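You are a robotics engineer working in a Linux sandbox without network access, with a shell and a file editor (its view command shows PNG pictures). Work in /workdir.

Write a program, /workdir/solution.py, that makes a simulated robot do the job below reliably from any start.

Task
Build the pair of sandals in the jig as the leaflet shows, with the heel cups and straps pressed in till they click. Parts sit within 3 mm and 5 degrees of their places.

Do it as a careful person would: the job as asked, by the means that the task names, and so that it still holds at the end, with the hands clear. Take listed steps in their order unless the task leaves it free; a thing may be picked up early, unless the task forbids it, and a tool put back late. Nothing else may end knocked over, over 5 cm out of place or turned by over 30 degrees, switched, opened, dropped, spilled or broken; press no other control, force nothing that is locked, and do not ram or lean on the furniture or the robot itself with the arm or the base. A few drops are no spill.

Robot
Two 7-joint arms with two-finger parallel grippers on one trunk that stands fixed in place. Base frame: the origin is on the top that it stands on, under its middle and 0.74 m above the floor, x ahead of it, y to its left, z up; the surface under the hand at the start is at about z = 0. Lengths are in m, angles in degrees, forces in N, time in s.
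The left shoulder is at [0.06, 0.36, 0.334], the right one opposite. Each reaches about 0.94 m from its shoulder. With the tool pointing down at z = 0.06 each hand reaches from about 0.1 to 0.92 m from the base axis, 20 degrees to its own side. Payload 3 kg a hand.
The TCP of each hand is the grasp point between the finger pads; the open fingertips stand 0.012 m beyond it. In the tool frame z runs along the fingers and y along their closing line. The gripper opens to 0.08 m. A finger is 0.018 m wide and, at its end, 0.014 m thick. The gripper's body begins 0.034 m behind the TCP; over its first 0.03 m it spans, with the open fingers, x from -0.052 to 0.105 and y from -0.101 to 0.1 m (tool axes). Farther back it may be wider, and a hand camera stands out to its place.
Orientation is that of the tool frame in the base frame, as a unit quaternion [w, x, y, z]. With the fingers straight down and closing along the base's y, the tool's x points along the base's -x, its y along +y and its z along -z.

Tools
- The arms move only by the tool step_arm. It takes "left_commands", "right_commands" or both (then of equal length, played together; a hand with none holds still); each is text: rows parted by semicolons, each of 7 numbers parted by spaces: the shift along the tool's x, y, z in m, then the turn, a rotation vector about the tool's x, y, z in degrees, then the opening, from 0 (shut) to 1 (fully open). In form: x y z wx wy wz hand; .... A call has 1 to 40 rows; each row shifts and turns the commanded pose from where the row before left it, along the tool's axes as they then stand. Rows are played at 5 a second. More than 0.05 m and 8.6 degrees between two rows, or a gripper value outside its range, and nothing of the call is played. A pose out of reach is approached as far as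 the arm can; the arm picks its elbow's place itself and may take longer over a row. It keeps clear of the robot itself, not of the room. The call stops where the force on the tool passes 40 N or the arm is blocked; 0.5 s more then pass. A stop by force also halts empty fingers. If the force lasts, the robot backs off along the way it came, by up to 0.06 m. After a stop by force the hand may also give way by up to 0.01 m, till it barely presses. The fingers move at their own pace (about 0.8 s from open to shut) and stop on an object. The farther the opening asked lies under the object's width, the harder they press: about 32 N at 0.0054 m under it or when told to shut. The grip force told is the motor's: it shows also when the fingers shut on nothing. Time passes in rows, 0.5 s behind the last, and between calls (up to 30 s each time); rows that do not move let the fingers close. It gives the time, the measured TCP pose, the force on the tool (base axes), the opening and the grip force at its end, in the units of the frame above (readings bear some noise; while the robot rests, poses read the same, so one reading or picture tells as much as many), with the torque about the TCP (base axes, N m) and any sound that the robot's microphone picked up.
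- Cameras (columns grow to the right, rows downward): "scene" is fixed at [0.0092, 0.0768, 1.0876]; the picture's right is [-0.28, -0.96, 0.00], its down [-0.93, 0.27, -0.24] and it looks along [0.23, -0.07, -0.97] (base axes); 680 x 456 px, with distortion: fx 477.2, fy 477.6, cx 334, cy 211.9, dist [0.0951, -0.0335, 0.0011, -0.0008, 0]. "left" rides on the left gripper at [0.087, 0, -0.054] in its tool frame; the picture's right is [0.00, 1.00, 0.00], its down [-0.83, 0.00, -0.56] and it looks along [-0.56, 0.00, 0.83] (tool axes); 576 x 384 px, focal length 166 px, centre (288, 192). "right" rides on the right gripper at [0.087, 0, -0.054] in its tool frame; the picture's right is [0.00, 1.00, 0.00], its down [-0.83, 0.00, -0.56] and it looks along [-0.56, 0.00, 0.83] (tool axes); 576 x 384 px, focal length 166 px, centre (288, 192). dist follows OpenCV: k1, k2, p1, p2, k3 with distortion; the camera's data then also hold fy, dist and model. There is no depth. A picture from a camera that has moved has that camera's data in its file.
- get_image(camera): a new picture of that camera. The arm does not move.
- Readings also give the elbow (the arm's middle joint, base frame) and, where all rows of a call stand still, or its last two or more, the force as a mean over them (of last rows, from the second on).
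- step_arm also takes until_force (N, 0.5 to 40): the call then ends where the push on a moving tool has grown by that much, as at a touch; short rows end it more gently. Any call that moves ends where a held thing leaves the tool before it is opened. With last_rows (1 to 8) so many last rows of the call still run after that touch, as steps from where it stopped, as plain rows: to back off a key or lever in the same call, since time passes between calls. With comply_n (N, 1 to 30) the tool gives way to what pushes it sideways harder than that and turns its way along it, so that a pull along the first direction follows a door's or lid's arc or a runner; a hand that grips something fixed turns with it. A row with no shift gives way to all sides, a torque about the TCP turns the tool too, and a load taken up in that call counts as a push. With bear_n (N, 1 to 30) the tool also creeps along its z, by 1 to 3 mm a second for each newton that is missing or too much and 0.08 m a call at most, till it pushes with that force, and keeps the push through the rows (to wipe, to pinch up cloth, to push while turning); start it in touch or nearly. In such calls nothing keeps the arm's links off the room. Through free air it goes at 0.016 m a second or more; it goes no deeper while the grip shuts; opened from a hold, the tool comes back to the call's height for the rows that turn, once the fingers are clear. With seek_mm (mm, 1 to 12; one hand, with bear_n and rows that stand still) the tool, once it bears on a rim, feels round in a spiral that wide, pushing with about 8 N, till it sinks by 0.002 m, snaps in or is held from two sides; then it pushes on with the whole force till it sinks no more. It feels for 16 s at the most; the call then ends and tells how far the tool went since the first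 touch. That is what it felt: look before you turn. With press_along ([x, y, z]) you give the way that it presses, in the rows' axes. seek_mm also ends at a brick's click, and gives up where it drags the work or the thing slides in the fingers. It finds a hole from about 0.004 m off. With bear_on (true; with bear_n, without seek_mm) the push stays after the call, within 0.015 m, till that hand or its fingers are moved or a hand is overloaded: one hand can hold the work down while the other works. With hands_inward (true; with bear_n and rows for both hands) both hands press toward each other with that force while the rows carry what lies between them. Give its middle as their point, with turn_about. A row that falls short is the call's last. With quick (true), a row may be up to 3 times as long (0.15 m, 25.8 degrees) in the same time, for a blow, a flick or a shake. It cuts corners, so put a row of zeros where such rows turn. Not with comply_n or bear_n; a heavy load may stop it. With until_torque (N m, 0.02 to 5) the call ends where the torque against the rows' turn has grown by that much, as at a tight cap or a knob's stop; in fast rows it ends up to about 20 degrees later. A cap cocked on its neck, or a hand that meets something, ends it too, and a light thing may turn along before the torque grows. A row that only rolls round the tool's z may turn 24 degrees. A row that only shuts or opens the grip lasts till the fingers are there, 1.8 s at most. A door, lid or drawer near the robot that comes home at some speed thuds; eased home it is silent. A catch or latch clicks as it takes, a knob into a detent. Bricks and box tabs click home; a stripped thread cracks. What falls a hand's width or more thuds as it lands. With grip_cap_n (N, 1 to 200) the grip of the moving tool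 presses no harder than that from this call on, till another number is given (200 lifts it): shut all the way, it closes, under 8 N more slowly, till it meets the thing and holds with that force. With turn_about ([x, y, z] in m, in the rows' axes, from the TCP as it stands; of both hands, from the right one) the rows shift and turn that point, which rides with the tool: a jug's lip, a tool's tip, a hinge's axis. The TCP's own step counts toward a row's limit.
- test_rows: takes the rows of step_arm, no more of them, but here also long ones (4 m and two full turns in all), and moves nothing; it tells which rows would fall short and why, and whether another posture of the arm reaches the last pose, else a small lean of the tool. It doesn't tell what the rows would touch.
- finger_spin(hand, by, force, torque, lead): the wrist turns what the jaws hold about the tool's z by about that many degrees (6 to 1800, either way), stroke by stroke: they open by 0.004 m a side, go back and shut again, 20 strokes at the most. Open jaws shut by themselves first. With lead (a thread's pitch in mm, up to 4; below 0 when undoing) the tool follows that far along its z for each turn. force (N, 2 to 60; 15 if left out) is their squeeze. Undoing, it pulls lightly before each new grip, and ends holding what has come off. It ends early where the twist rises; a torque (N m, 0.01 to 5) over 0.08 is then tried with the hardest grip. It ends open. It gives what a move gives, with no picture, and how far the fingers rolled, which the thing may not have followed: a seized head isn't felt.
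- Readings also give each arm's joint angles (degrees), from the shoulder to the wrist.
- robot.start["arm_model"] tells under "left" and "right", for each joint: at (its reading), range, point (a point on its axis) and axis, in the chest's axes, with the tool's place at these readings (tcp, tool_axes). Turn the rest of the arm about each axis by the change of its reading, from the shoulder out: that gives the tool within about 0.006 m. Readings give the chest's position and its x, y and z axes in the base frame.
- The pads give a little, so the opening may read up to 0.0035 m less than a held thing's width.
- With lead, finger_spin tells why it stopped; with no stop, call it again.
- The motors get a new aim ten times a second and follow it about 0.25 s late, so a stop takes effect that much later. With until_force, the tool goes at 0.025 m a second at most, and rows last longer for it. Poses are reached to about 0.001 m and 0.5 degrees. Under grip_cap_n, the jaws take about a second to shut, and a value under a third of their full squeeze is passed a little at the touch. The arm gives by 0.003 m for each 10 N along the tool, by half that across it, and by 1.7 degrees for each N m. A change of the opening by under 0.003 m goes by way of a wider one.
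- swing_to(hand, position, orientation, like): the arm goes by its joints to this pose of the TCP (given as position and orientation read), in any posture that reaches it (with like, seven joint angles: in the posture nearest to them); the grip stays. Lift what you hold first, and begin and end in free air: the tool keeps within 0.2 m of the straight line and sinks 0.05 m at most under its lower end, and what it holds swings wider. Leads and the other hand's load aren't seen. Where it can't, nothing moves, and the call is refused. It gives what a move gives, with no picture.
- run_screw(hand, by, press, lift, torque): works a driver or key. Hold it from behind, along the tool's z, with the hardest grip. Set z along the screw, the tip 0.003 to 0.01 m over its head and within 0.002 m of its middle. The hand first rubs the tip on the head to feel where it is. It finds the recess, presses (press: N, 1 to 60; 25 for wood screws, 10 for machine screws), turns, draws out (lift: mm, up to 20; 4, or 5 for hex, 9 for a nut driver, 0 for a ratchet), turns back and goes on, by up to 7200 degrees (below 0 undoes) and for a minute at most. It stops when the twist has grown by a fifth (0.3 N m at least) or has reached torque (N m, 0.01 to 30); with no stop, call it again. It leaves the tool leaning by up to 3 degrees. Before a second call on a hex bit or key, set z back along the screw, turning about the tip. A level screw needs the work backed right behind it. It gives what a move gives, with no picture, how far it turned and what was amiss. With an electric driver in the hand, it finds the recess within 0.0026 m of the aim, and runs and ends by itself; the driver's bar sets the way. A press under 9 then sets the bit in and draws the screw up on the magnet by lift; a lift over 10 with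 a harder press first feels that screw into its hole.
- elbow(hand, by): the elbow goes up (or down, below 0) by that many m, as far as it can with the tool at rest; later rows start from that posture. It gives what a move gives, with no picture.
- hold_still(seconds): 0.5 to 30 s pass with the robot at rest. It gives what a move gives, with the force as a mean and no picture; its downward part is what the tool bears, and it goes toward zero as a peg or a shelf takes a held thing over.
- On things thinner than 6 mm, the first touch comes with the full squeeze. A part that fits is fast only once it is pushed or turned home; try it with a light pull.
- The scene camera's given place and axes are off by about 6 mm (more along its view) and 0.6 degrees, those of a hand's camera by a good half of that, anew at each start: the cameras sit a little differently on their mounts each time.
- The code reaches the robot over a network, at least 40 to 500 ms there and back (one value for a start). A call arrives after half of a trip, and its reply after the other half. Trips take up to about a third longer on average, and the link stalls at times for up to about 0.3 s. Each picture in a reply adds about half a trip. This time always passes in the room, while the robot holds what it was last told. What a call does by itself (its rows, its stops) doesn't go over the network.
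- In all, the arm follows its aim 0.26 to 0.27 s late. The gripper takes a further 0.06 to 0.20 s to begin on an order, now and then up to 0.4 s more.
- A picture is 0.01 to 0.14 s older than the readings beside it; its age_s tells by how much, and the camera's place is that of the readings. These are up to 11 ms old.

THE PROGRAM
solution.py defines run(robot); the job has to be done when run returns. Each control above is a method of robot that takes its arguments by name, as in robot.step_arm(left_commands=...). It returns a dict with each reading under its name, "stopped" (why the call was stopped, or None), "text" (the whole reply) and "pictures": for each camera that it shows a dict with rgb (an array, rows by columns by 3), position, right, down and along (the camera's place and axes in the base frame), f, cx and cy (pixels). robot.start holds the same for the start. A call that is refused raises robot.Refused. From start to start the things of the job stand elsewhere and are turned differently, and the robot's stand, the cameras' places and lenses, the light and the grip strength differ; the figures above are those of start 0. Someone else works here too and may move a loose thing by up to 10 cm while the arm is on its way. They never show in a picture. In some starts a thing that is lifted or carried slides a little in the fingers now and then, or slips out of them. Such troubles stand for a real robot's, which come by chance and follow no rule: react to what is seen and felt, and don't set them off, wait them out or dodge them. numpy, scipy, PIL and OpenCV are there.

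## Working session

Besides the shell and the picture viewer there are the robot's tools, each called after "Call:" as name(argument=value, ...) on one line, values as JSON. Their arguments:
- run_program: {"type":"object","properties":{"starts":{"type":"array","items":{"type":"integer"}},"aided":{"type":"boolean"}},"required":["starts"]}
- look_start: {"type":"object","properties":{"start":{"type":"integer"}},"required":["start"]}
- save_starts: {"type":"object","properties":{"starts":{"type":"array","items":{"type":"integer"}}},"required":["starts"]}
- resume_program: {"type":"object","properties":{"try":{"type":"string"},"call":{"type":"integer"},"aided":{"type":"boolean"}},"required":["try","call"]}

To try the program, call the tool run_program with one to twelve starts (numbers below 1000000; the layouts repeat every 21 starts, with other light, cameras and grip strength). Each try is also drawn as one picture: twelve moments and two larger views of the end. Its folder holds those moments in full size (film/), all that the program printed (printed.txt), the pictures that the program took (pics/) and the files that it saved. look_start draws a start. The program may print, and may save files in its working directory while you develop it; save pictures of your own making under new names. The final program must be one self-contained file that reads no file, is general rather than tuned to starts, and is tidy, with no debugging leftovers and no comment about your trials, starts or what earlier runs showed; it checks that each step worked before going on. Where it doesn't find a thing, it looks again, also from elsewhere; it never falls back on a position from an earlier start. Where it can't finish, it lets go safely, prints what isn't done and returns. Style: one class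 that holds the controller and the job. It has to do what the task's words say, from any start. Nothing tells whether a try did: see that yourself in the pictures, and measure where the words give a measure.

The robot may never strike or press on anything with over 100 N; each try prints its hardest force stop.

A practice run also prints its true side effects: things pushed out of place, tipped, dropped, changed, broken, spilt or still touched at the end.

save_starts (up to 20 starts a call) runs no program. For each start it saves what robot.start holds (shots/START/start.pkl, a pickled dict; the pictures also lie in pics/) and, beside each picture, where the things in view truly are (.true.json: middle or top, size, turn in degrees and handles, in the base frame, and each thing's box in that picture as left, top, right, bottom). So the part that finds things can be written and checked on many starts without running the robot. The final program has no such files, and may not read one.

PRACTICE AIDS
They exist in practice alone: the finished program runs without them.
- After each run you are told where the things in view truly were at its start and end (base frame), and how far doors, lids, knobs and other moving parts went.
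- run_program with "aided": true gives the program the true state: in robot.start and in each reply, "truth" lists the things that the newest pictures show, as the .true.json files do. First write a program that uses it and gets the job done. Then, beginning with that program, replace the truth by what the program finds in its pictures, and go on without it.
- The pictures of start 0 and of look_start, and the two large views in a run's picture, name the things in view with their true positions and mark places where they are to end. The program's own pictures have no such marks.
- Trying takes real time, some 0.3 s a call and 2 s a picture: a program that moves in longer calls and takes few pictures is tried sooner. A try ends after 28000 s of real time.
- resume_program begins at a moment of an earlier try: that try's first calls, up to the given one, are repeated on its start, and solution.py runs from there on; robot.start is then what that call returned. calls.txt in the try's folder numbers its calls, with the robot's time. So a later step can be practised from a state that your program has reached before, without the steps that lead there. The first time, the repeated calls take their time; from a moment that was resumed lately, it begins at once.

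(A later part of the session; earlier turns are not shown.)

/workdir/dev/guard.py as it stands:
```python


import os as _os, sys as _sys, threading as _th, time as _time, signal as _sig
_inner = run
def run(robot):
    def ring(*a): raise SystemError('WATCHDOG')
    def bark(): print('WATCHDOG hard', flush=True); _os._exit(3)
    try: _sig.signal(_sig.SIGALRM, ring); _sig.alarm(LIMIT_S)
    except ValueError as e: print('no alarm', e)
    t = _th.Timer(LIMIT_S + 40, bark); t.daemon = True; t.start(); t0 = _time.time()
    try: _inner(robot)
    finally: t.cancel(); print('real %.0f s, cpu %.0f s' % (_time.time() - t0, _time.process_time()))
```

```bash
cd /workdir && ls && wc -l src/* dev/log.py dev/guard.py && cat dev/mk.sh && cat src/00_head.py src/10_things.py
```

```text
dev
pics
runs
shots
solution.py
src
start0
v
  195 src/00_head.py
  237 src/10_things.py
  381 src/20_vision.py
  312 src/30_motion.py
  468 src/40_job.py
   37 dev/log.py
   12 dev/guard.py
 1642 total
#!/bin/bash
# mk.sh limit [extra files]
cd /workdir; L=$1; shift
(cat src/*.py dev/log.py "$@"; echo "LIMIT_S = $L"; cat dev/guard.py) > solution.py; python3 -c "import solution"
"""Builds the pair of child's sandals in the jig, step by step as the leaflet shows."""
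import math
from types import SimpleNamespace

import cv2
import numpy as np
from scipy import ndimage, signal
from scipy.spatial import cKDTree
from scipy.spatial.transform import Rotation

inv = np.linalg.inv
norm = np.linalg.norm
HANDS = ('left', 'right')
OTHER = {'left': 'right', 'right': 'left'}
SIDE = {'left': 1, 'right': -1}


# ---------------------------------------------------------------- poses (4 x 4 matrices)

def shift(x=0.0, y=0.0, z=0.0):
    pose = np.eye(4)
    pose[:3, 3] = x, y, z
    return pose


def turn(axis, degrees):
    pose = np.eye(4)
    pose[:3, :3] = Rotation.from_euler(axis, degrees, degrees=True).as_matrix()
    return pose


def nudge(vector):
    """The pose of a shift and a rotation vector."""
    pose = shift(*vector[:3])
    pose[:3, :3] = Rotation.from_rotvec(vector[3:6]).as_matrix()
    return pose


def vector_of(pose):
    return np.r_[pose[:3, 3], Rotation.from_matrix(pose[:3, :3]).as_rotvec()]


def frames(origin, y, z):
    """Poses from their origins and their y and z axes."""
    origin, y, z = np.broadcast_arrays(origin, y, z)
    poses = np.zeros(origin.shape[:-1] + (4, 4))
    poses[..., :3, :] = np.stack([np.cross(y, z), y, z, origin], -1)
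    poses[..., 3, 3] = 1
    return poses


def unit(vectors):
    return vectors / np.maximum(norm(vectors, axis=-1, keepdims=True), 1e-12)


def gap(a, b):
    """Distance and angle (degrees) between two poses."""
    step = vector_of(inv(a) @ b)
    return norm(step[:3]), math.degrees(norm(step[3:]))


def apply(pose, points):
    return points @ np.swapaxes(pose[..., :3, :3], -1, -2) + pose[..., None, :3, 3]


def box_distance(points, boxes):
    """Signed distance of points from the nearest of some boxes (low corner, high corner)."""
    x, y, z = np.ascontiguousarray(np.moveaxis(points, -1, 0), np.float32)
    nearest = np.full(x.shape, np.inf, np.float32)
    for low, high in np.asarray(boxes, np.float32):
        dx, dy, dz = (np.maximum(low[i] - v, v - high[i]) for i, v in enumerate((x, y, z)))
        outside = np.sqrt(np.maximum(dx, 0) ** 2 + np.maximum(dy, 0) ** 2 + np.maximum(dz, 0) ** 2)
        nearest = np.minimum(nearest, outside + np.minimum(np.maximum(np.maximum(dx, dy), dz), 0))
    return nearest


def box_edges(low, high, spacing):
    """Points along the twelve edges of a box."""
    axes = [np.linspace(a, b, max(2, round((b - a) / spacing) + 1)) for a, b in zip(low, high)]
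    grid = np.stack(np.meshgrid(*axes, indexing='ij'), -1).reshape(-1, 3)
    return grid[(np.isclose(grid, low) | np.isclose(grid, high)).sum(1) >= 2]


# ---------------------------------------------------------------- the arms (the left one mirrors the right)

DOWN = np.diag([-1.0, 1.0, -1.0, 1.0])
MIRROR = np.diag([1.0, -1.0, 1.0, 1.0])
SHOULDER = shift(.06, -.36, .334)
FLANGE = shift(z=.207) @ turn('z', 180)
LINKS = [turn('x', twist) @ shift(a, 0, d) for a, d, twist in
         ((0, 0, 0), (0, 0, -90), (0, .316, 90), (.0825, 0, 90), (-.0825, .384, -90), (0, 0, 90), (.088, 0, 90))]
LIMITS = np.array([[-160, 160], [-96, 96], [-160, 160], [10, 173], [-160, 160], [-20, 175], [-204, 114]], float)
READY = np.array([0, -25, 0, 150, 0, 55, 0], float)
BALLS = [np.array(balls) for balls in (      # x, y, z, radius of the spheres that fill each link
    [(0, 0, -.17, .059), (0, 0, -.125, .058), (0, -.02, -.07, .058), (0, -.035, 0, .058), (0, -.072, 0, .055)],
    [(0, 0, .035, .058), (0, 0, .072, .055), (0, -.07, .025, .058), (0, -.12, 0, .058), (0, -.165, 0, .057)],
    [(0, 0, -.105, .057), (.01, .005, -.06, .055), (.05, .03, -.025, .054), (.0825, .025, 0, .054),
     (.0825, .06, 0, .052)],
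    [(0, 0, .025, .054), (0, 0, .06, .052), (-.04, .03, .03, .054), (-.0825, .06, 0, .055), (-.0825, .1, 0, .056)],
    [(0, 0, -.225, .056), (0, .04, -.18, .046), (0, .075, -.14, .034), (0, .085, -.1, .032), (0, .09, -.055, .036),
     (0, .078, 0, .05), (0, .035, 0, .05)],
    [(0, 0, .005, .049), (.045, 0, .005, .045), (.088, .035, 0, .046), (.088, -.012, 0, .046)],
    [(0, 0, .068, .046), (0, .045, .08, .028), (0, .068, .083, .022)])]
RADII = np.concatenate([balls[:, 3] for balls in BALLS])
LINK_OF = np.concatenate([[i] * len(balls) for i, balls in enumerate(BALLS)])
FEET = np.array([(.06 + x, .36 * side + y, z, r) for side in (1, -1) for x, y, z, r in
                 ((0, 0, .01, .073), (0, 0, .06, .067), (0, 0, .11, .062), (-.01, .06, 0, .035),
                  (-.01, -.06, 0, .035), (-.07, 0, .04, .085))])
MAST = np.array([(0, 0, z, .03) for z in np.arange(.2, 1.0, .04)] + [(0, 0, 1.0, .12)]
                + [(.005, 0, z, .055) for z in (.01, .05, .09, .13)] + [(.04, 0, .13, .035)])
PALM = [((-.032, -.102, -.105), (.032, .102, -.034)), ((-.052, -.014, -.066), (-.03, .014, -.038)),
        ((.072, -.015, -.078), (.107, .015, -.040)), ((.03, -.006, -.095), (.08, .006, -.06)),
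        ((-.012, -.1, -.125), (.012, .1, -.105))]
FINGER = [((-.009, 0, 0), (.009, .016, .012)), ((-.0095, 0, -.011), (.0095, .021, 0)),
          ((-.0105, .001, -.036), (.0105, .0265, -.011))]
WIDEST = .08
LENS = shift(.087, 0, -.054) @ turn('y', -34.25) @ turn('z', 90)


def link(i, angle):
    pose = np.zeros(np.shape(angle) + (4, 4))
    pose[..., 0, 0] = pose[..., 1, 1] = np.cos(angle)
    pose[..., 1, 0] = np.sin(angle)
    pose[..., 0, 1] = -np.sin(angle)
    pose[..., 2, 2] = pose[..., 3, 3] = 1
    return LINKS[i] @ pose


def forward(hand, joints):
    """The tool's pose and the middles of the links' spheres at these joint readings."""
    angles = np.radians(np.asarray(joints, float) * [1, 1, 1, -1, 1, -1, 1] + [0, 0, 0, 0, 0, 180, 0])
    pose, middles = SHOULDER if hand == 'right' else MIRROR @ SHOULDER, []
    for i, balls in enumerate(BALLS):
        pose = pose @ link(i, angles[..., i])
        middles.append(apply(pose, balls[:, :3]))
    return pose @ (FLANGE if hand == 'right' else FLANGE @ MIRROR), np.concatenate(middles, -2)


def inverse(hand, tools, last=np.arange(-203, 114, 8)):
    """All postures for some tool poses, for given readings of the last joint: (index of the pose, readings)."""
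    tools = np.reshape(tools, (-1, 4, 4))
    if hand == 'left':
        tools = MIRROR @ tools @ MIRROR
    q7 = np.radians(last)
    wrist = ((inv(SHOULDER) @ tools @ inv(FLANGE))[:, None] @ inv(link(6, q7))).reshape(-1, 4, 4)
    index, q7 = np.repeat(np.arange(len(tools)), len(q7)), np.tile(q7, len(tools))
    back = -np.einsum('nji,nj->ni', wrist[:, :3, :3], wrist[:, :3, 3])
    upper, lower = math.hypot(.0825, .316), math.hypot(.0825, .384)
    upper_at, lower_at = math.atan2(-.316, -.0825), math.atan2(.384, -.0825)
    bend = (upper ** 2 + lower ** 2 - (back ** 2).sum(1)) / (2 * upper * lower)
    q4 = (upper_at - lower_at + np.arccos(np.clip(bend, -1, 1)) + np.pi) % (2 * np.pi) - np.pi
    across, along = upper * np.cos(upper_at - q4) + .0825, upper * np.sin(upper_at - q4) - .384
    lean = along / np.maximum(np.hypot(back[:, 0], back[:, 1]), 1e-9)
    k = np.flatnonzero((np.abs(bend) < 1) & (np.abs(lean) < 1))
    branch, k = np.repeat([1, -1], len(k)), np.tile(k, 2)
    q6 = (np.arctan2(back[k, 0], back[k, 1]) + branch * np.arccos(lean[k]) + 1) % (2 * np.pi) - 1
    sixth = link(5, q6)[:, :3, :3]
    seen = np.einsum('nij,nj->ni', sixth, back[k])
    q5 = (np.arctan2(0, across[k]) - np.arctan2(seen[:, 1], seen[:, 0]) + np.pi) % (2 * np.pi) - np.pi
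    third = wrist[k, :3, :3] @ np.swapaxes(link(3, q4[k])[:, :3, :3] @ link(4, q5)[:, :3, :3] @ sixth, 1, 2)
    joints = np.degrees(np.vstack([np.stack([
        np.arctan2(sign * third[:, 1, 2], sign * third[:, 0, 2]), sign * np.arccos(np.clip(third[:, 2, 2], -1, 1)),
        np.arctan2(sign * third[:, 2, 1], -sign * third[:, 2, 0]), -q4[k], q5, np.pi - q6, q7[k]], 1)
        for sign in (1, -1)]))
    allowed = ((joints > LIMITS[:, 0]) & (joints < LIMITS[:, 1])).all(1)
    return np.tile(index[k], 2)[allowed], joints[allowed]


def hand_boxes(opening):
    finger = np.array(FINGER) + [0, opening / 2, 0]
    return np.concatenate([PALM, finger, np.sort(finger * [1, -1, 1], 1)])


def hand_distance(points, opening):
    """How far points (tool frame; one set for each opening) are from the hand."""
    folded = np.array(points, np.float32)
    folded[..., 1] = np.abs(folded[..., 1]) - np.asarray(opening)[..., None] / 2
    return np.minimum(box_distance(points, PALM), box_distance(folded, FINGER))


PALM_POINTS = np.vstack([box_edges(*box, .026) for box in PALM[:3]])
FINGER_POINTS = np.vstack([box_edges(*box, .007 + .003 * i) for i, box in enumerate(FINGER)])
HAND_POINTS = np.vstack([PALM_POINTS, FINGER_POINTS, FINGER_POINTS * [1, -1, 1]])
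HAND_SPREAD = np.repeat([(0, 0, 0), (0, .5, 0), (0, -.5, 0)], [len(PALM_POINTS)] + 2 * [len(FINGER_POINTS)], 0)


def hand_points(opening):
    return HAND_POINTS + HAND_SPREAD * np.asarray(opening)[..., None, None]


def ball_gaps(middles, radii, others, other_radii):
    """The least distance between two sets of spheres, for many postures."""
    square = ((middles ** 2).sum(-1)[..., :, None] + (others ** 2).sum(-1)[..., None, :]
              - 2 * middles @ np.swapaxes(others, -1, -2))
    return (np.sqrt(np.maximum(square, 0)) - radii[:, None] - other_radii).min((-1, -2))


# ---------------------------------------------------------------- the kit (x to the toes, z up; left sandal)

MM = .001
OUTLINE = MM * np.array([
    (-92.8, -4.8), (-92, -8.5), (-90.5, -13.5), (-87.9, -19.2), (-85.6, -22), (-79.7, -25.9), (-74.7, -27.6),
    (-65.8, -28.1), (-51.8, -27.7), (-44.8, -26.3), (-36.8, -24.1), (-29.8, -22.8), (-15.8, -21), (-8.7, -20.8),
    (-2.6, -22.1), (4.4, -25), (13.4, -29.3), (25.3, -36.4), (29.2, -38.1), (35.1, -39.2), (48.2, -39.7),
    (56.2, -39), (61.2, -37.4), (71.1, -33.1), (77, -29.7), (83.2, -25.7), (88.2, -20.8), (90.3, -17.9),
    (92.5, -13), (92.6, 6), (92.1, 8), (89.7, 12.1), (83.3, 18.5), (75.3, 24.2), (64.4, 30.9), (56.3, 34.9),
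    (50.3, 36.7), (42.3, 38.4), (31.3, 39.3), (24.2, 38.4), (14.2, 36.2), (5.2, 33.6), (-1.8, 31), (-10.8, 28.8),
    (-21.8, 27.7), (-30.8, 27.1), (-52.7, 28), (-66.8, 27.6), (-73.8, 26.7), (-79.8, 24.4), (-85.5, 20.8),
    (-88.2, 17.1), (-90.6, 12), (-92.5, 5)])
PEG_HOLES = MM * np.array([(-84.1, -.7, 3.05), (-53.6, -21.2, 3.05), (-53.6, 19.8, 3.05), (11, 29.2, 3.25),
                           (11, -21.8, 3.25), (51.7, 29.4, 3.25), (51.7, -32.7, 3.25)])
CUSHION_HOLE = MM * np.array([-63, -.7, 14])
PEG = .0183
SOLES = {'outsole': .006, 'midsole': .009, 'footbed': .005}
PEGGED = ('heel cup', 'instep strap', 'toe strap')
STEPS = (*SOLES, 'cushion', *PEGGED)
SEATS = {'outsole': (0, .0527, .021), 'midsole': (0, .0527, .027), 'footbed': (0, .0527, .036),     # in the jig
         'cushion': (-.063, -.0007, 0), 'heel cup': (-.06605, -.0007, .005),                          # on the footbed
         'instep strap': (.011, .0037, .005), 'toe strap': (.0517, -.00165, .005)}
ENTRY = {'outsole': .029, 'midsole': .023, 'footbed': .014, 'cushion': .005} | dict.fromkeys(PEGGED, PEG)
SYMMETRY = {'cushion': 20, 'instep strap': 180, 'toe strap': 180}
TINTS = {'jig': (.4, .4, .4), 'outsole': (-.4, -.4, -.4), 'midsole': (0, .3, .8), 'footbed': (1, .2, -.8),
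         'cushion': (.5, .5, -1), 'heel cup': (.75, -2.4, 1.05), 'instep strap': (1, -.8, -.2),
         'toe strap': (-1, .2, .8)}    # the colour weights that fall across each thing's outline


def both_sides(boxes):
    boxes = np.array(boxes, float)
    return np.concatenate([boxes, np.sort(boxes * [1, -1, 1], 1)])


# The bench in the jig's frame, whose origin lies on the table: the table, the board, the jig's plate, then on
# both sides a rack, the soles' two rails and a cushion's stand. Beyond it lies what the arms keep out of.
BENCH = np.concatenate([
    [((-2, -2, -1), (2, 2, 0)), ((-.155, -.43, -.01), (.155, .43, .009)), ((-.12, -.105, 0), (.12, .105, .021))],
    both_sides([((-.151, .19, 0), (-.074, .42, .029)), ((-.018, .148, 0), (-.01, .408, .017)),
                ((.09, .148, 0), (.098, .408, .017)), ((-.123, .147, 0), (-.107, .163, .017))])])
BEYOND = [((.36, -2, -1), (2, 2, 2)), ((-2, -2, -1), (2, -.63, 2)), ((-2, .585, -1), (2, 2, .05)),
          ((-2, .76, -1), (2, 2, .3))]
PINS = both_sides([((x - .003, .0497 + y, .02), (x + .003, .0557 + y, .05)) for x, y in MM * np.array(
    [(85.3, -27.8), (85.3, 21.7), (30.5, -41.6), (30.5, 42.9), (-89, -23.1), (-89, 22.4)])])
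BENCH_BALLS = np.vstack([[(*pin.mean(0)[:2], z, .003) for pin in PINS for z in (.03, .039, .047)]]
                        + [[(*p, 0) for p in box_edges(*box, .03) if p[2] > .02] for box in BENCH[2:]
                           if box[1, 2] > .02])


def room_distance(points):
    """How far points (jig frame) are from the bench, the leaning leaflet and the room around them."""
    x, y, z = np.moveaxis(points, -1, 0)
    leaflet = np.maximum(np.maximum(.94 * (.168 + .36 * z - x), z - .27), np.abs(y) - .38)
    nearest = np.minimum(box_distance(points, BEYOND), np.minimum(leaflet, z - .029))
    low = z < .07
    nearest[low] = np.minimum(box_distance(points[low], np.concatenate([BENCH, BEYOND])), leaflet[low])
    return nearest


def ring(x, y, radius, z, corners=12):
    angles = np.linspace(0, 2 * np.pi, corners, endpoint=False)
    return np.c_[x + radius * np.cos(angles), y + radius * np.sin(angles), np.full(corners, z)]


def solid_edges(sections):
    """The edges of a solid swept through cross-sections, as rows of start, end and the two faces' normals."""
    after = np.roll(sections, -1, 1)
    sides = unit(np.cross(after[:-1] + after[1:] - sections[:-1] - sections[1:],
                          sections[1:] + after[1:] - sections[:-1] - after[:-1]))
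    sides *= np.sign(((sections[:-1] - sections[:-1].mean(1, keepdims=True)) * sides).sum((1, 2)))[:, None, None]
    caps = [np.broadcast_to(unit((sections[i] - sections[j]).mean(0)), (1,) + sections.shape[1:])
            for i, j in ((0, 1), (-1, -2))]
    faces = np.concatenate([caps[0], sides, caps[1]])
    return np.concatenate([np.stack([sections[:-1], sections[1:], sides, np.roll(sides, 1, 1)], 2),
                           np.stack([sections, after, faces[:-1], faces[1:]], 2)]).reshape(-1, 4, 3)


def line_edges(loop, hollow=False):
    """The edges of a loop on a top face; they show from every side above it."""
    after = np.roll(loop, -1, 0)
    outward = unit(np.cross(after - loop, (0, 0, 1)))
    outward *= np.sign(((loop - loop.mean(0)) * outward).sum()) * (-1 if hollow else 1)
    return np.stack([loop, after, outward * .01 + (0, 0, 1), outward * .01 - (0, 0, 1)], 1)


def along(edges, spacing):
    """Evenly spaced points on edges, and the edge that each lies on."""
    counts = np.maximum(1, np.round(norm(edges[:, 1] - edges[:, 0], axis=1) / spacing)).astype(int)
    index = np.repeat(np.arange(len(edges)), counts)
    share = np.concatenate([(np.arange(count) + .5) / count for count in counts])[:, None]
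    return edges[index, 0] * (1 - share) + edges[index, 1] * share, index


def thinned(points, spacing):
    """The points that are left where none may be nearer to another than this."""
    tree, keep = cKDTree(points), np.ones(len(points), bool)
    for i, point in enumerate(points):
        if keep[i]:
            keep[tree.query_ball_point(point, spacing)] = False
            keep[i] = True
    return points[keep]


def make_model(kind, edges, skin=(), solids=(), pegs=(), spacing=.0015):
    """A thing's shape: sampled edges to fit to pictures, and points on its skin to keep the hands off."""
    posts = [np.array([ring(x, y, .0023, 0), ring(x, y, .0023, .003 - PEG), ring(x, y, .001, -PEG)]) for x, y in pegs]
    every = np.concatenate([edges] + [solid_edges(post) for post in posts])
    points, index = along(every, spacing)
    body = np.vstack([points[index < len(edges)], np.reshape(skin, (-1, 3))])
    tips = np.reshape([(x, y, -PEG) for x, y in pegs], (-1, 3))
    fine = np.vstack([tips, body, points[index >= len(edges)]])
    return SimpleNamespace(
        kind=kind, points=points, tangents=unit(every[index, 1] - every[index, 0]), faces=every[index, 2:],
        on_peg=index >= len(edges), solids=list(solids), posts=posts, tips=tips, spacing=spacing,
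        tints=np.where(index[:, None] < len(edges), TINTS[kind], TINTS['outsole']),
        body=thinned(body, .006), cloud=thinned(fine, .005 if pegs else .009), fine=thinned(fine, .0015),
        middle=(body.min(0) + body.max(0)) / 2)


def swept_model(kind, solids, pegs):
    skin = [along(np.stack([solid, np.roll(solid, -1, 1)], 2).reshape(-1, 2, 3), .002)[0] for solid in solids]
    return make_model(kind, np.concatenate([solid_edges(solid) for solid in solids]), np.vstack(skin), solids, pegs)


def grasps_round(model, middle, closing, depths, cost, reach=.04):
    """Grasps that close along an axis on a point, coming from all round that axis."""
    first = unit(np.cross(closing, (1, 0, 0) if abs(closing[0]) < .9 else (0, 1, 0)))
    angles = np.radians(np.arange(0, 360, 15))[:, None]
    ways = first * np.cos(angles) + np.cross(closing, first) * np.sin(angles)
    for depth in depths:
        for tool in frames(middle - ways * (.002 + depth), closing, ways):
            yield from grasps_at(model, tool, cost + 1500 * depth, reach)


def grasps_at(model, tool, cost, reach=.04):
    """The grasp at a tool pose, centred on what lies between the pads, with the camera to either side."""
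    local = apply(inv(tool), model.fine)
    held = local[(np.abs(local - (0, 0, .002)) < (.009, reach, .01)).all(1), 1]
    if len(held) < 6 or np.ptp(held) > max(.0085, 4 * reach - .04):
        return
    width, centre = np.ptp(held), (held.max() + held.min()) / 2
    opening, local = min(width + .014, WIDEST - .001), local - (0, centre, 0)
    passing = np.concatenate([local[::2] + (0, 0, back) for back in (0, .012, .03)])
    if hand_distance(local, width).min() > -.0008 and hand_distance(passing, opening).min() > .0025:
        for flip in (0, 180):
            yield tool @ shift(y=centre) @ turn('z', flip), width, opening, cost + 4000 * width * (width < .01)


def with_grasps(model, *sets):
    tools, widths, openings, costs = map(np.array, zip(*(grasp for grasps in sets for grasp in grasps)))
    model.grasps = SimpleNamespace(tools=tools, widths=widths, openings=openings, costs=costs)
    return model


def strap_model(kind, span, height):
    """An arched band on two flanged feet, each with a peg."""
    angles = np.linspace(0, np.pi, 400)
    arch = np.c_[0 * angles, span * np.sign(np.cos(angles)) * np.abs(np.cos(angles)) ** .77,
                 .0023 + (height - .0023) * np.abs(np.sin(angles)) ** .77]
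    length = np.r_[0, np.cumsum(norm(np.diff(arch, axis=0), axis=1))]
    arch = np.stack([np.interp(np.linspace(0, length[-1], 25), length, axis) for axis in arch.T], 1)
    outward = unit(np.cross(np.gradient(arch, axis=0), (1, 0, 0)))
    corners = ((1, 1), (-1, 1), (-1, -1), (1, -1))
    band = np.stack([arch + (.01 * a, 0, 0) + outward * .0015 * b for a, b in corners], 1)
    feet = [np.array([[(.0097 * a, y + .004 * b, z) for a, b in corners] for z in (0, .0023)]) for y in (span, -span)]
    model = swept_model(kind, [band] + feet, [(0, span), (0, -span)])
    model.top = arch[12] + (0, 0, .0015)
    across = [grasps_round(model, arch[i], np.array([1.0, 0, 0]), (0, .004), 2.5 * abs(i - 12))
              for i in range(3, 22, 3)]
    pinches = [grasps_round(model, arch[i], outward[i], (.003, .006), 0, .009)
               for i in (3, 4, 6, 10, 12, 14, 18, 20, 21)]
    return with_grasps(model, *across, *pinches, grasps_at(model, shift(z=.0165) @ DOWN, 25))


def cup_model():
    """A wall bent to a U, highest at the back, on three pegs."""
    angles = np.radians(np.arange(0, 91, 15))
    half = np.r_[np.c_[2 - 20.15 * np.cos(angles), 20.45 * np.sin(angles), 0 * angles],
                 [(x, 20.5, 0) for x in (5.5, 9, 12.4, 15.9, 19.3)]]
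    line = MM * np.r_[half[:0:-1] * (1, -1, 1), half]
    heights = MM * np.array([32.1, 31.4, 30.5, 29.7, 28.9, 26.4, 23.9, 22.6, 21.6, 19.1, 15.5, 11.9])
    rise = np.r_[heights[:0:-1], heights][:, None] * (0, 0, 1)
    outward = unit(np.cross((0, 0, 1), np.gradient(line, axis=0)))
    wall = np.stack([line + outward * .00215 * a + rise * b for a, b in ((1, 0), (1, 1), (-1, 1), (-1, 0))], 1)
    model = swept_model('heel cup', [wall], [(-.018, 0), (.0124, .0205), (.0124, -.0205)])
    model.top = np.array([-.013, 0, .0321])
    across = [grasps_round(model, MM * np.array(point), np.array([0, 1.0, 0]), (0, .004), 0)
              for point in ((4, 0, 14), (7, 0, 10))]
    pinches = [grasps_round(model, line[i] + rise[i] - (0, 0, .009), outward[i], (0, .003), 10, .009)
               for i in (4, 7, 9, 11, 13, 15, 18)]
    edgeways = [grasps_round(model, line[i] + rise[i] / 2, np.array([0, 0, 1.0]), (0,), 60) for i in (6, 8, 14, 16)]
    return with_grasps(model, *across, *pinches, *edgeways)


def sole_model(kind, side):
    """A flat sole with its holes, gripped across the waist."""
    mirror, thickness = (1, SIDE[side], 1), SOLES[kind]
    bottom = np.c_[OUTLINE, np.zeros(len(OUTLINE))] * mirror
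    top = bottom + (0, 0, thickness)
    holes = {'outsole': [], 'midsole': PEG_HOLES, 'footbed': [*PEG_HOLES, CUSHION_HOLE]}[kind]
    rim = solid_edges(np.array([bottom, top]))[len(top):] if kind == 'outsole' else line_edges(top)
    edges = np.concatenate([rim] + [line_edges(ring(*hole * mirror, thickness, 14 if hole[2] < .01 else 36), True)
                                    for hole in holes])
    skin = [bottom] + [top * (1, share, 1) for share in (-.6, -.2, .2, .6)]
    model = make_model(kind, edges, np.vstack(skin), spacing=.002)
    model.outline, model.inside = top, top * (.45, .5, 1)
    return with_grasps(model, *(
        grasps_at(model, shift(x, 0, .012 + tips) @ turn('z', yaw * SIDE[side]) @ DOWN, cost + 12000 * (tips + .0015))
        for x, yaw, cost in ((-.018, 5.5, 0), (-.058, 0, 60)) for tips in (-.0015, .002)))


def cushion_model():
    disc = np.array([ring(0, 0, .013, z, 36) for z in (0, .008)])
    model = make_model('cushion', solid_edges(disc), disc[1] * (.4, .4, 1), [disc])
    return with_grasps(model, *(grasps_at(model, shift(z=.0145) @ turn('z', yaw) @ DOWN, 0)
                                for yaw in range(0, 180, 20)))


def jig_model():
    """The jig's dark plate with its two light footprints."""
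    prints = [np.c_[(OUTLINE + (0, .0527)) * (1, side), np.full(len(OUTLINE), .021)] for side in (1, -1)]
    plate = np.array([(.1192 * a, .1042 * b, .021) for a, b in ((1, 1), (-1, 1), (-1, -1), (1, -1))])
    rim = solid_edges(np.array([plate * (1, 1, 0), plate]))[8:]
    model = make_model('jig', np.concatenate([line_edges(loop) for loop in prints] + [rim]), spacing=.003)
    model.tints[(np.abs(model.points[:, :2]) > plate[0, :2] - .001).any(1)] = -1, 0, .3
    model.outline = plate
    return model


def make_models():
    """The model of each thing, under its kind and the sandal's side."""
    shared = [cushion_model(), cup_model(), strap_model('instep strap', .0255, .0397),
              strap_model('toe strap', .0311, .0266)]
    models = {(model.kind, side): model for model in shared for side in HANDS}
    return models | {(kind, side): sole_model(kind, side) for kind in SOLES for side in HANDS}
```

```bash
cd /workdir && cat src/30_motion.py
```

```text
# ---------------------------------------------------------------- the robot and the job

BACK = .035          # how far behind a grasp the open hand starts and ends
LOOSE = .008         # how much wider than a part the fingers must be able to open
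HOVER = .018         # how far over its holes or the jig's pins a part is first held
CRUISE = .075        # the height that a hand keeps where it has nothing to do lower down
HANDOVER = 160       # what passing a part between the hands costs, against an awkward grip or posture
FREE = (.01, .01, .01, .3, .3, .3)       # how far a fit may be expected to shift and turn a pose
FLAT = (.01, .01, .005, .05, .05, .3)
LEVEL = (.01, .01, .001, .001, .001, .1)
STEADY = (.002, .002, .001, .02, .02, .04)
HELD = (.003, .003, .003, .1, .1, .1)
SEATED = (.002, .002, .0005, .004, .004, .02)


class SandalMaker:
    """The controller of the two arms and their cameras, and the job."""

    def __init__(self, robot):
        self.robot = robot
        self.state = dict(robot.start)
        self.rng = np.random.default_rng(1)
        models = make_models()
        self.aim = {hand: self.tool(hand) for hand in HANDS}
        self.opening = {hand: WIDEST for hand in HANDS}
        self.mount = {hand: np.eye(4) for hand in HANDS}     # how each camera really sits on its hand
        self.held = {hand: None for hand in HANDS}
        self.refused = {hand: np.full((1, 7), np.inf) for hand in HANDS}
        self.jig, self.jig_model = None, jig_model()
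        self.parts = [SimpleNamespace(kind=kind, side=side, model=models[kind, side], pose=np.eye(4), known=False,
                                      sure=False, clicked=False, failures=np.zeros(len(models[kind, side].grasps.costs)))
                      for kind in STEPS for side in HANDS]
        self.heard = ''

    # ------------------------------------------------------------ readings

    def tool(self, hand):
        w, x, y, z = self.state[hand + '_orientation']
        pose = shift(*self.state[hand + '_position'])
        pose[:3, :3] = Rotation.from_quat([x, y, z, w]).as_matrix()
        return pose

    def joints(self, hand):
        return np.array(self.state[hand + '_joint angles'], float)

    def width(self, hand):
        return self.state[hand + '_grip_width']

    def take(self, reply):
        """Notes a reply's readings and sounds; what a hand holds moves with it. Returns why it was stopped."""
        self.state.update(reply)
        self.heard += ' %s' % reply.get('heard', '')
        for hand, part in self.held.items():
            if part:
                part.pose = self.tool(hand) @ part.in_hand
        return reply['stopped']

    # ------------------------------------------------------------ clearances

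    def room_gap(self, points):
        return room_distance(apply(inv(self.jig), points))

    def load(self, hand):
        """Points on what the hand holds, in the tool's frame."""
        part = self.held[hand]
        return apply(part.in_hand, part.model.cloud) if part else np.zeros((0, 3))

    def robot_balls(self, hand, alone):
        other = [] if alone else [np.c_[forward(OTHER[hand], self.joints(OTHER[hand]))[1], RADII]]
        return np.vstack([FEET, MAST] + other)

    def hand_gap(self, hand, tools, opening, skip=None, load=None, alone=False):
        """The hand's and its load's least distance from everything but its own arm, at each tool pose."""
        tools = np.reshape(tools, (-1, 4, 4))
        opening = np.broadcast_to(opening, len(tools))
        points = apply(tools, hand_points(opening))
        gaps = self.room_gap(points).min(1)
        clouds = [apply(self.jig, BENCH_BALLS[:, :3])] + [
            apply(part.pose, part.model.cloud) for part in self.parts
            if part.known and part is not skip and part is not self.held[hand]]
        if not alone:
            clouds.append(apply(self.tool(OTHER[hand]), hand_points(self.width(OTHER[hand]))))
        small = np.vstack(clouds)
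        small = np.c_[small, np.r_[BENCH_BALLS[:, 3], np.zeros(len(small) - len(BENCH_BALLS))]]
        large = self.robot_balls(hand, alone)
        balls = np.vstack([small, large])
        for chunk in np.array_split(np.flatnonzero(gaps > -.002), len(tools) // 40 + 1):
            if len(chunk):
                span = points[chunk].reshape(-1, 3)
                near = balls[box_distance(balls[:, :3], [(span.min(0), span.max(0))]) - balls[:, 3] < .05]
                apart = hand_distance(apply(inv(tools[chunk]), near[:, :3]), opening[chunk]) - near[:, 3]
                gaps[chunk] = np.minimum(gaps[chunk], apart.min(1, initial=1))
        if load is not None and len(load):
            carried = apply(tools, load)
            apart = cKDTree(small[:, :3]).query(carried, distance_upper_bound=.04)[0] - .003
            gaps = np.minimum(gaps, np.minimum(apart, self.room_gap(carried)).min(1))
            gaps = np.minimum(gaps, ball_gaps(carried[:, ::4], np.zeros(len(load[::4])), large[:, :3], large[:, 3]))
        return gaps

    def arm_gap(self, hand, joints, alone=False):
        """The links' least distance from the robot itself and from the room, in each posture."""
        tools, middles = forward(hand, joints)
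        large = self.robot_balls(hand, alone)
        free, outer, inner = LINK_OF >= 2, LINK_OF >= 4, LINK_OF <= 1
        gaps = [ball_gaps(middles[:, free], RADII[free], large[:, :3], large[:, 3]),
                ball_gaps(middles[:, outer], RADII[outer], middles[:, inner], RADII[inner]),
                (box_distance(apply(inv(tools), middles[:, LINK_OF <= 3]), PALM) - RADII[LINK_OF <= 3]).min(1),
                (np.minimum(self.room_gap(middles[:, free]), middles[:, free, 2] - .055) - RADII[free]).min(1)]
        if not alone:
            local = apply(inv(self.tool(OTHER[hand])), middles[:, free])
            gaps.append((hand_distance(local, self.width(OTHER[hand])) - RADII[free]).min(1))
        return np.min(gaps, 0)

    def lowest(self, hand, tools):
        return apply(tools, np.vstack([hand_points(self.width(hand)), self.load(hand)]))[..., 2].min(-1)

    def clearance(self, hand, joints):
        return np.minimum(self.arm_gap(hand, joints),
                          self.hand_gap(hand, forward(hand, joints)[0], self.width(hand), load=self.load(hand)))

    def postures(self, hand, tools, start=None, alone=False):
        """The best posture for each tool pose, and its cost (infinite where there is none)."""
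        tools = np.reshape(tools, (-1, 4, 4))
        start = self.joints(hand) if start is None else start
        index, joints = inverse(hand, tools)
        best, costs = np.zeros((len(tools), 7)), np.full(len(tools), np.inf)
        if len(index):
            apart = self.arm_gap(hand, joints, alone)
            spare = np.minimum(joints - LIMITS[:, 0], LIMITS[:, 1] - joints)
            cost = (.25 * np.abs(joints - start).max(1) + np.abs(joints - READY) @ [.06, .06, .12, 0, .12, .04, .03]
                    + 2000 * np.maximum(.03 - apart, 0) + np.maximum(10 - spare, 0).sum(1) * 2
                    + .5 * np.maximum(np.abs(joints[:, 4]) - 90, 0))
            cost[(apart < .006) | (np.abs(joints[:, None] - self.refused[hand]).max(2).min(1) < 8)] = np.inf
            order = np.argsort(-cost)
            best[index[order]], costs[index[order]] = joints[order], cost[order]
        return best, costs

    def nearby(self, hand, tool, joints, alone=False):
        """The clear posture for a tool pose that lies next to a given posture, or None."""
        _, found = inverse(hand, tool, joints[6] + np.arange(-30, 30.1, 1.5))
        found = found[np.abs(found - joints).max(1) < 45]
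        if not len(found):
            return None
        apart = self.arm_gap(hand, found, alone)
        cost = norm(found - joints, axis=1) + 2000 * np.maximum(.012 - apart, 0)
        return found[cost.argmin()] if apart[cost.argmin()] > .003 else None

    # ------------------------------------------------------------ motion

    def swing(self, hand, tool, like=None):
        """One move by the joints, which ends more exactly than rows do."""
        x, y, z, w = Rotation.from_matrix(tool[:3, :3]).as_quat().tolist()
        like = self.joints(hand) if like is None else like
        try:
            reply = self.robot.swing_to(hand=hand, position=tool[:3, 3].tolist(), orientation=[w, x, y, z],
                                        like=like.tolist())
        except self.robot.Refused:
            return False
        stopped = self.take(reply)
        self.aim[hand] = self.tool(hand) if stopped else tool
        self.check_hold(hand)
        if stopped or gap(self.tool(hand), tool)[0] > .006:
            raise RuntimeError('the %s arm did not get where it was sent (%s)' % (hand, stopped))
        return True

    def route(self, hand, goal):
        """Postures that lead clear of everything to a goal: straight, over the top, or by two growing trees."""
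        start = self.joints(hand)
        ends = np.array([start, goal])
        allowed = np.minimum(self.clearance(hand, ends) - .002, .018)
        floor = np.minimum(self.lowest(hand, forward(hand, ends)[0]) - .004, CRUISE)

        def free(a, b):
            way = np.linspace(a, b, int(np.abs(b - a).max() / 2.5) + 2)
            away = np.maximum(np.abs(way[:, None] - ends).max(2) - 4, 0)
            high = self.lowest(hand, forward(hand, way)[0]) >= np.minimum(floor + .002 * away, CRUISE).min(1)
            return high.all() and (self.clearance(hand, way) >= np.minimum(allowed + .0006 * away, .018).min(1)).all()

        def shortened(path):
            while len(path) > 1:
                step = next(i for i in range(len(path) - 1, 0, -1) if i == 1 or free(path[0], path[i]))
                path = path[step:]
                yield path[0]

        if free(start, goal):
            return [goal]
        trees = [[[start]], [[goal]]]
        raised = [self.nearby(hand, shift(z=rise) @ forward(hand, end)[0], end) for rise in (.05, .1) for end in ends]
        for attempt in range(260):
            near, far = trees[attempt % 2], trees[1 - attempt % 2]
            if attempt < len(raised) and raised[attempt] is not None:
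                wish = raised[attempt]
            else:
                between = start + (goal - start) * self.rng.uniform(-.1, 1.1)
                wish = between + (READY - between) * self.rng.uniform(0, .8) + self.rng.normal(0, 8 + attempt / 8, 7)
            path = min(near, key=lambda branch: norm(branch[-1] - wish))
            step = np.clip(wish, *LIMITS.T) - path[-1]
            new = path[-1] + step * min(1, (50 if attempt % 4 < 2 else 20) / np.abs(step).max(initial=1))
            if free(path[-1], new):
                near.append(path + [new])
                other = min(far, key=lambda branch: norm(branch[-1] - new))
                if free(new, other[-1]):
                    whole = path + [new] + other[::-1]
                    return list(shortened(whole[::-1] if attempt % 2 else whole))
        return None

    def travel(self, hand, goal, needed=True):
        """Takes the arm to a posture. Returns whether it got there."""
        for _ in range(3):
            if np.abs(goal - self.joints(hand)).max() < .3:
                return True
            path = self.route(hand, goal)
            if path is None:
                break
            for a, b in zip([self.joints(hand)] + path, path):
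                way = np.linspace(a, b, int((np.abs(b - a) / [75, 60, 75, 60, 90, 90, 130]).max()) + 2)[1:]
                if not all(self.swing(hand, forward(hand, joints)[0], joints) for joints in way):
                    break
            else:
                return True
        self.refused[hand] = np.vstack([self.refused[hand], goal])
        if needed:
            raise RuntimeError('the %s arm found no way to its goal' % hand)
        return False

    def rows(self, hand, steps, **options):
        """Plays steps (tool frame) with the fingers as they were last told. Returns why it was stopped."""
        text = ';'.join(' '.join('%.5f' % value for value in (*step[:3], *np.degrees(step[3:]),
                                                              self.opening[hand] / WIDEST)) for step in steps)
        return self.take(self.robot.step_arm(**{hand + '_commands': text}, **options))

    def glide(self, hand, tool, pace=.02, **options):
        """A straight move, at so many metres a row. Returns why it was stopped."""
        start = self.aim[hand]
        whole, (length, angle) = vector_of(inv(start) @ tool), gap(start, tool)
        count = min(40, math.ceil(max(length / pace, angle / 6, 1)))
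        way = [start @ nudge(whole * i / count) for i in range(count + 1)]
        stopped = self.rows(hand, [vector_of(inv(a) @ b) for a, b in zip(way, way[1:])], **options)
        self.aim[hand] = tool
        if stopped:
            gone = vector_of(inv(start) @ self.tool(hand))[:3] @ whole[:3] / max(length ** 2, 1e-9)
            self.aim[hand] = start @ nudge(whole * np.clip(gone, -1, 1))
        self.check_hold(hand)
        return stopped

    def set_fingers(self, hand, opening):
        """Opens the fingers so wide, or shuts them at 0. Returns how wide they then are."""
        self.opening[hand] = min(opening, WIDEST)
        if abs(self.width(hand) - opening) > .001 or not opening:
            self.rows(hand, [np.zeros(6)])
        return self.width(hand)

    def check_hold(self, hand):
        part = self.held[hand]
        if part and self.width(hand) < max(.4 * part.width, part.width - .008):
            self.held[hand], part.known = None, False
            raise RuntimeError('the %s slipped out of the %s hand' % (part.model.kind, hand))

    def park(self, hand):
        """Takes an arm out of the other's way."""
        rests = READY + np.array([(out, lean, 0, bend, 0, 0, 0) for out in (-15, 0, 12)
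                                  for lean, bend in ((0, 0), (-15, -5))])
        rest = rests[np.argmax(np.minimum(self.clearance(hand, rests), .04))]
        if np.abs(rest - self.joints(hand)).max() > 10:
            self.travel(hand, rest)

    # ------------------------------------------------------------ looking

    def blockers(self):
        """The hands, the bench and the arms' feet as boxes that hide what is behind them."""
        grow = np.array([[-1], [1]])
        feet = both_sides([((-.09, .29, 0), (.125, .43, .3))])
        bench = [] if self.jig is None else [(self.jig, np.concatenate([BENCH[1:] - grow * .0015, PINS]))]
        return bench + [(np.eye(4), feet)] + [
            (self.tool(hand), np.delete(hand_boxes(self.width(hand)), (2, 3), 0) + grow * .0007) for hand in HANDS]

    def picture(self, camera):
        view = make_view(self.robot.get_image(camera=camera)['pictures'][camera], self.blockers(), camera)
        view.pose = view.given @ self.mount.get(camera, np.eye(4))
        return view

    def look(self, hand, points, distance, others=(), steepest=90, flattest=35, margin=.022):
        """Takes a hand's camera to a clear view of some points, unlike the other views, and takes a picture."""
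        target, count, draw = points.mean(0), 1200, self.rng.uniform
        still = [blocker for blocker in self.blockers() if gap(blocker[0], self.tool(hand))[0] > 0]
        for farthest in (1.4, 1.8, 2.4):
            around, up = draw(0, 2 * np.pi, count), np.radians(draw(flattest, steepest, count))
            toward = -np.c_[np.cos(around) * np.cos(up), np.sin(around) * np.cos(up), np.sin(up)]
            ranges = distance * draw(.9, farthest, count)
            tools = frames(target - toward * ranges[:, None], unit(np.cross(toward, draw(-1, 1, (count, 3)))), toward)
            tools[:, :3, :3] = tools[:, :3, :3] @ Rotation.from_euler('yx', draw((-.25, -.35), (.25, -.1), (count, 2))).as_matrix()
            tools = tools @ inv(LENS)
            costs = 100 * ranges / distance
            for view in others:
                between = np.degrees(np.arccos(np.clip(toward @ unit(target - view.pose[:3, 3]), -1, 1)))
                costs += 2.5 * np.maximum(np.maximum(55 - between, between - 125), 0)
            keep = np.flatnonzero(self.lowest(hand, tools) > CRUISE)
            keep = keep[np.argsort(costs[keep])[:500]]
            keep = keep[self.hand_gap(hand, tools[keep], self.width(hand), load=self.load(hand)) > margin][:200]
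            joints, posture_costs = self.postures(hand, tools[keep])
            costs = costs[keep] + posture_costs + np.where(self.arm_gap(hand, joints) < margin - .015, np.inf, 0)
            best = np.argsort(costs)[:40]
            for i in best:
                trial = SimpleNamespace(pose=tools[keep[i]] @ LENS, focal=166, centre=np.array([288, 192]),
                                        size=np.array([576, 330]), bend=np.zeros(2), blockers=still)
                costs[i] += 250 * hidden(trial, points).mean()
            for i in best[np.argsort(costs[best])[:3]]:
                if np.isfinite(costs[i]) and self.travel(hand, joints[i], needed=False):
                    return self.picture(hand)
        raise RuntimeError('the %s hand finds no place to look from' % hand)
```

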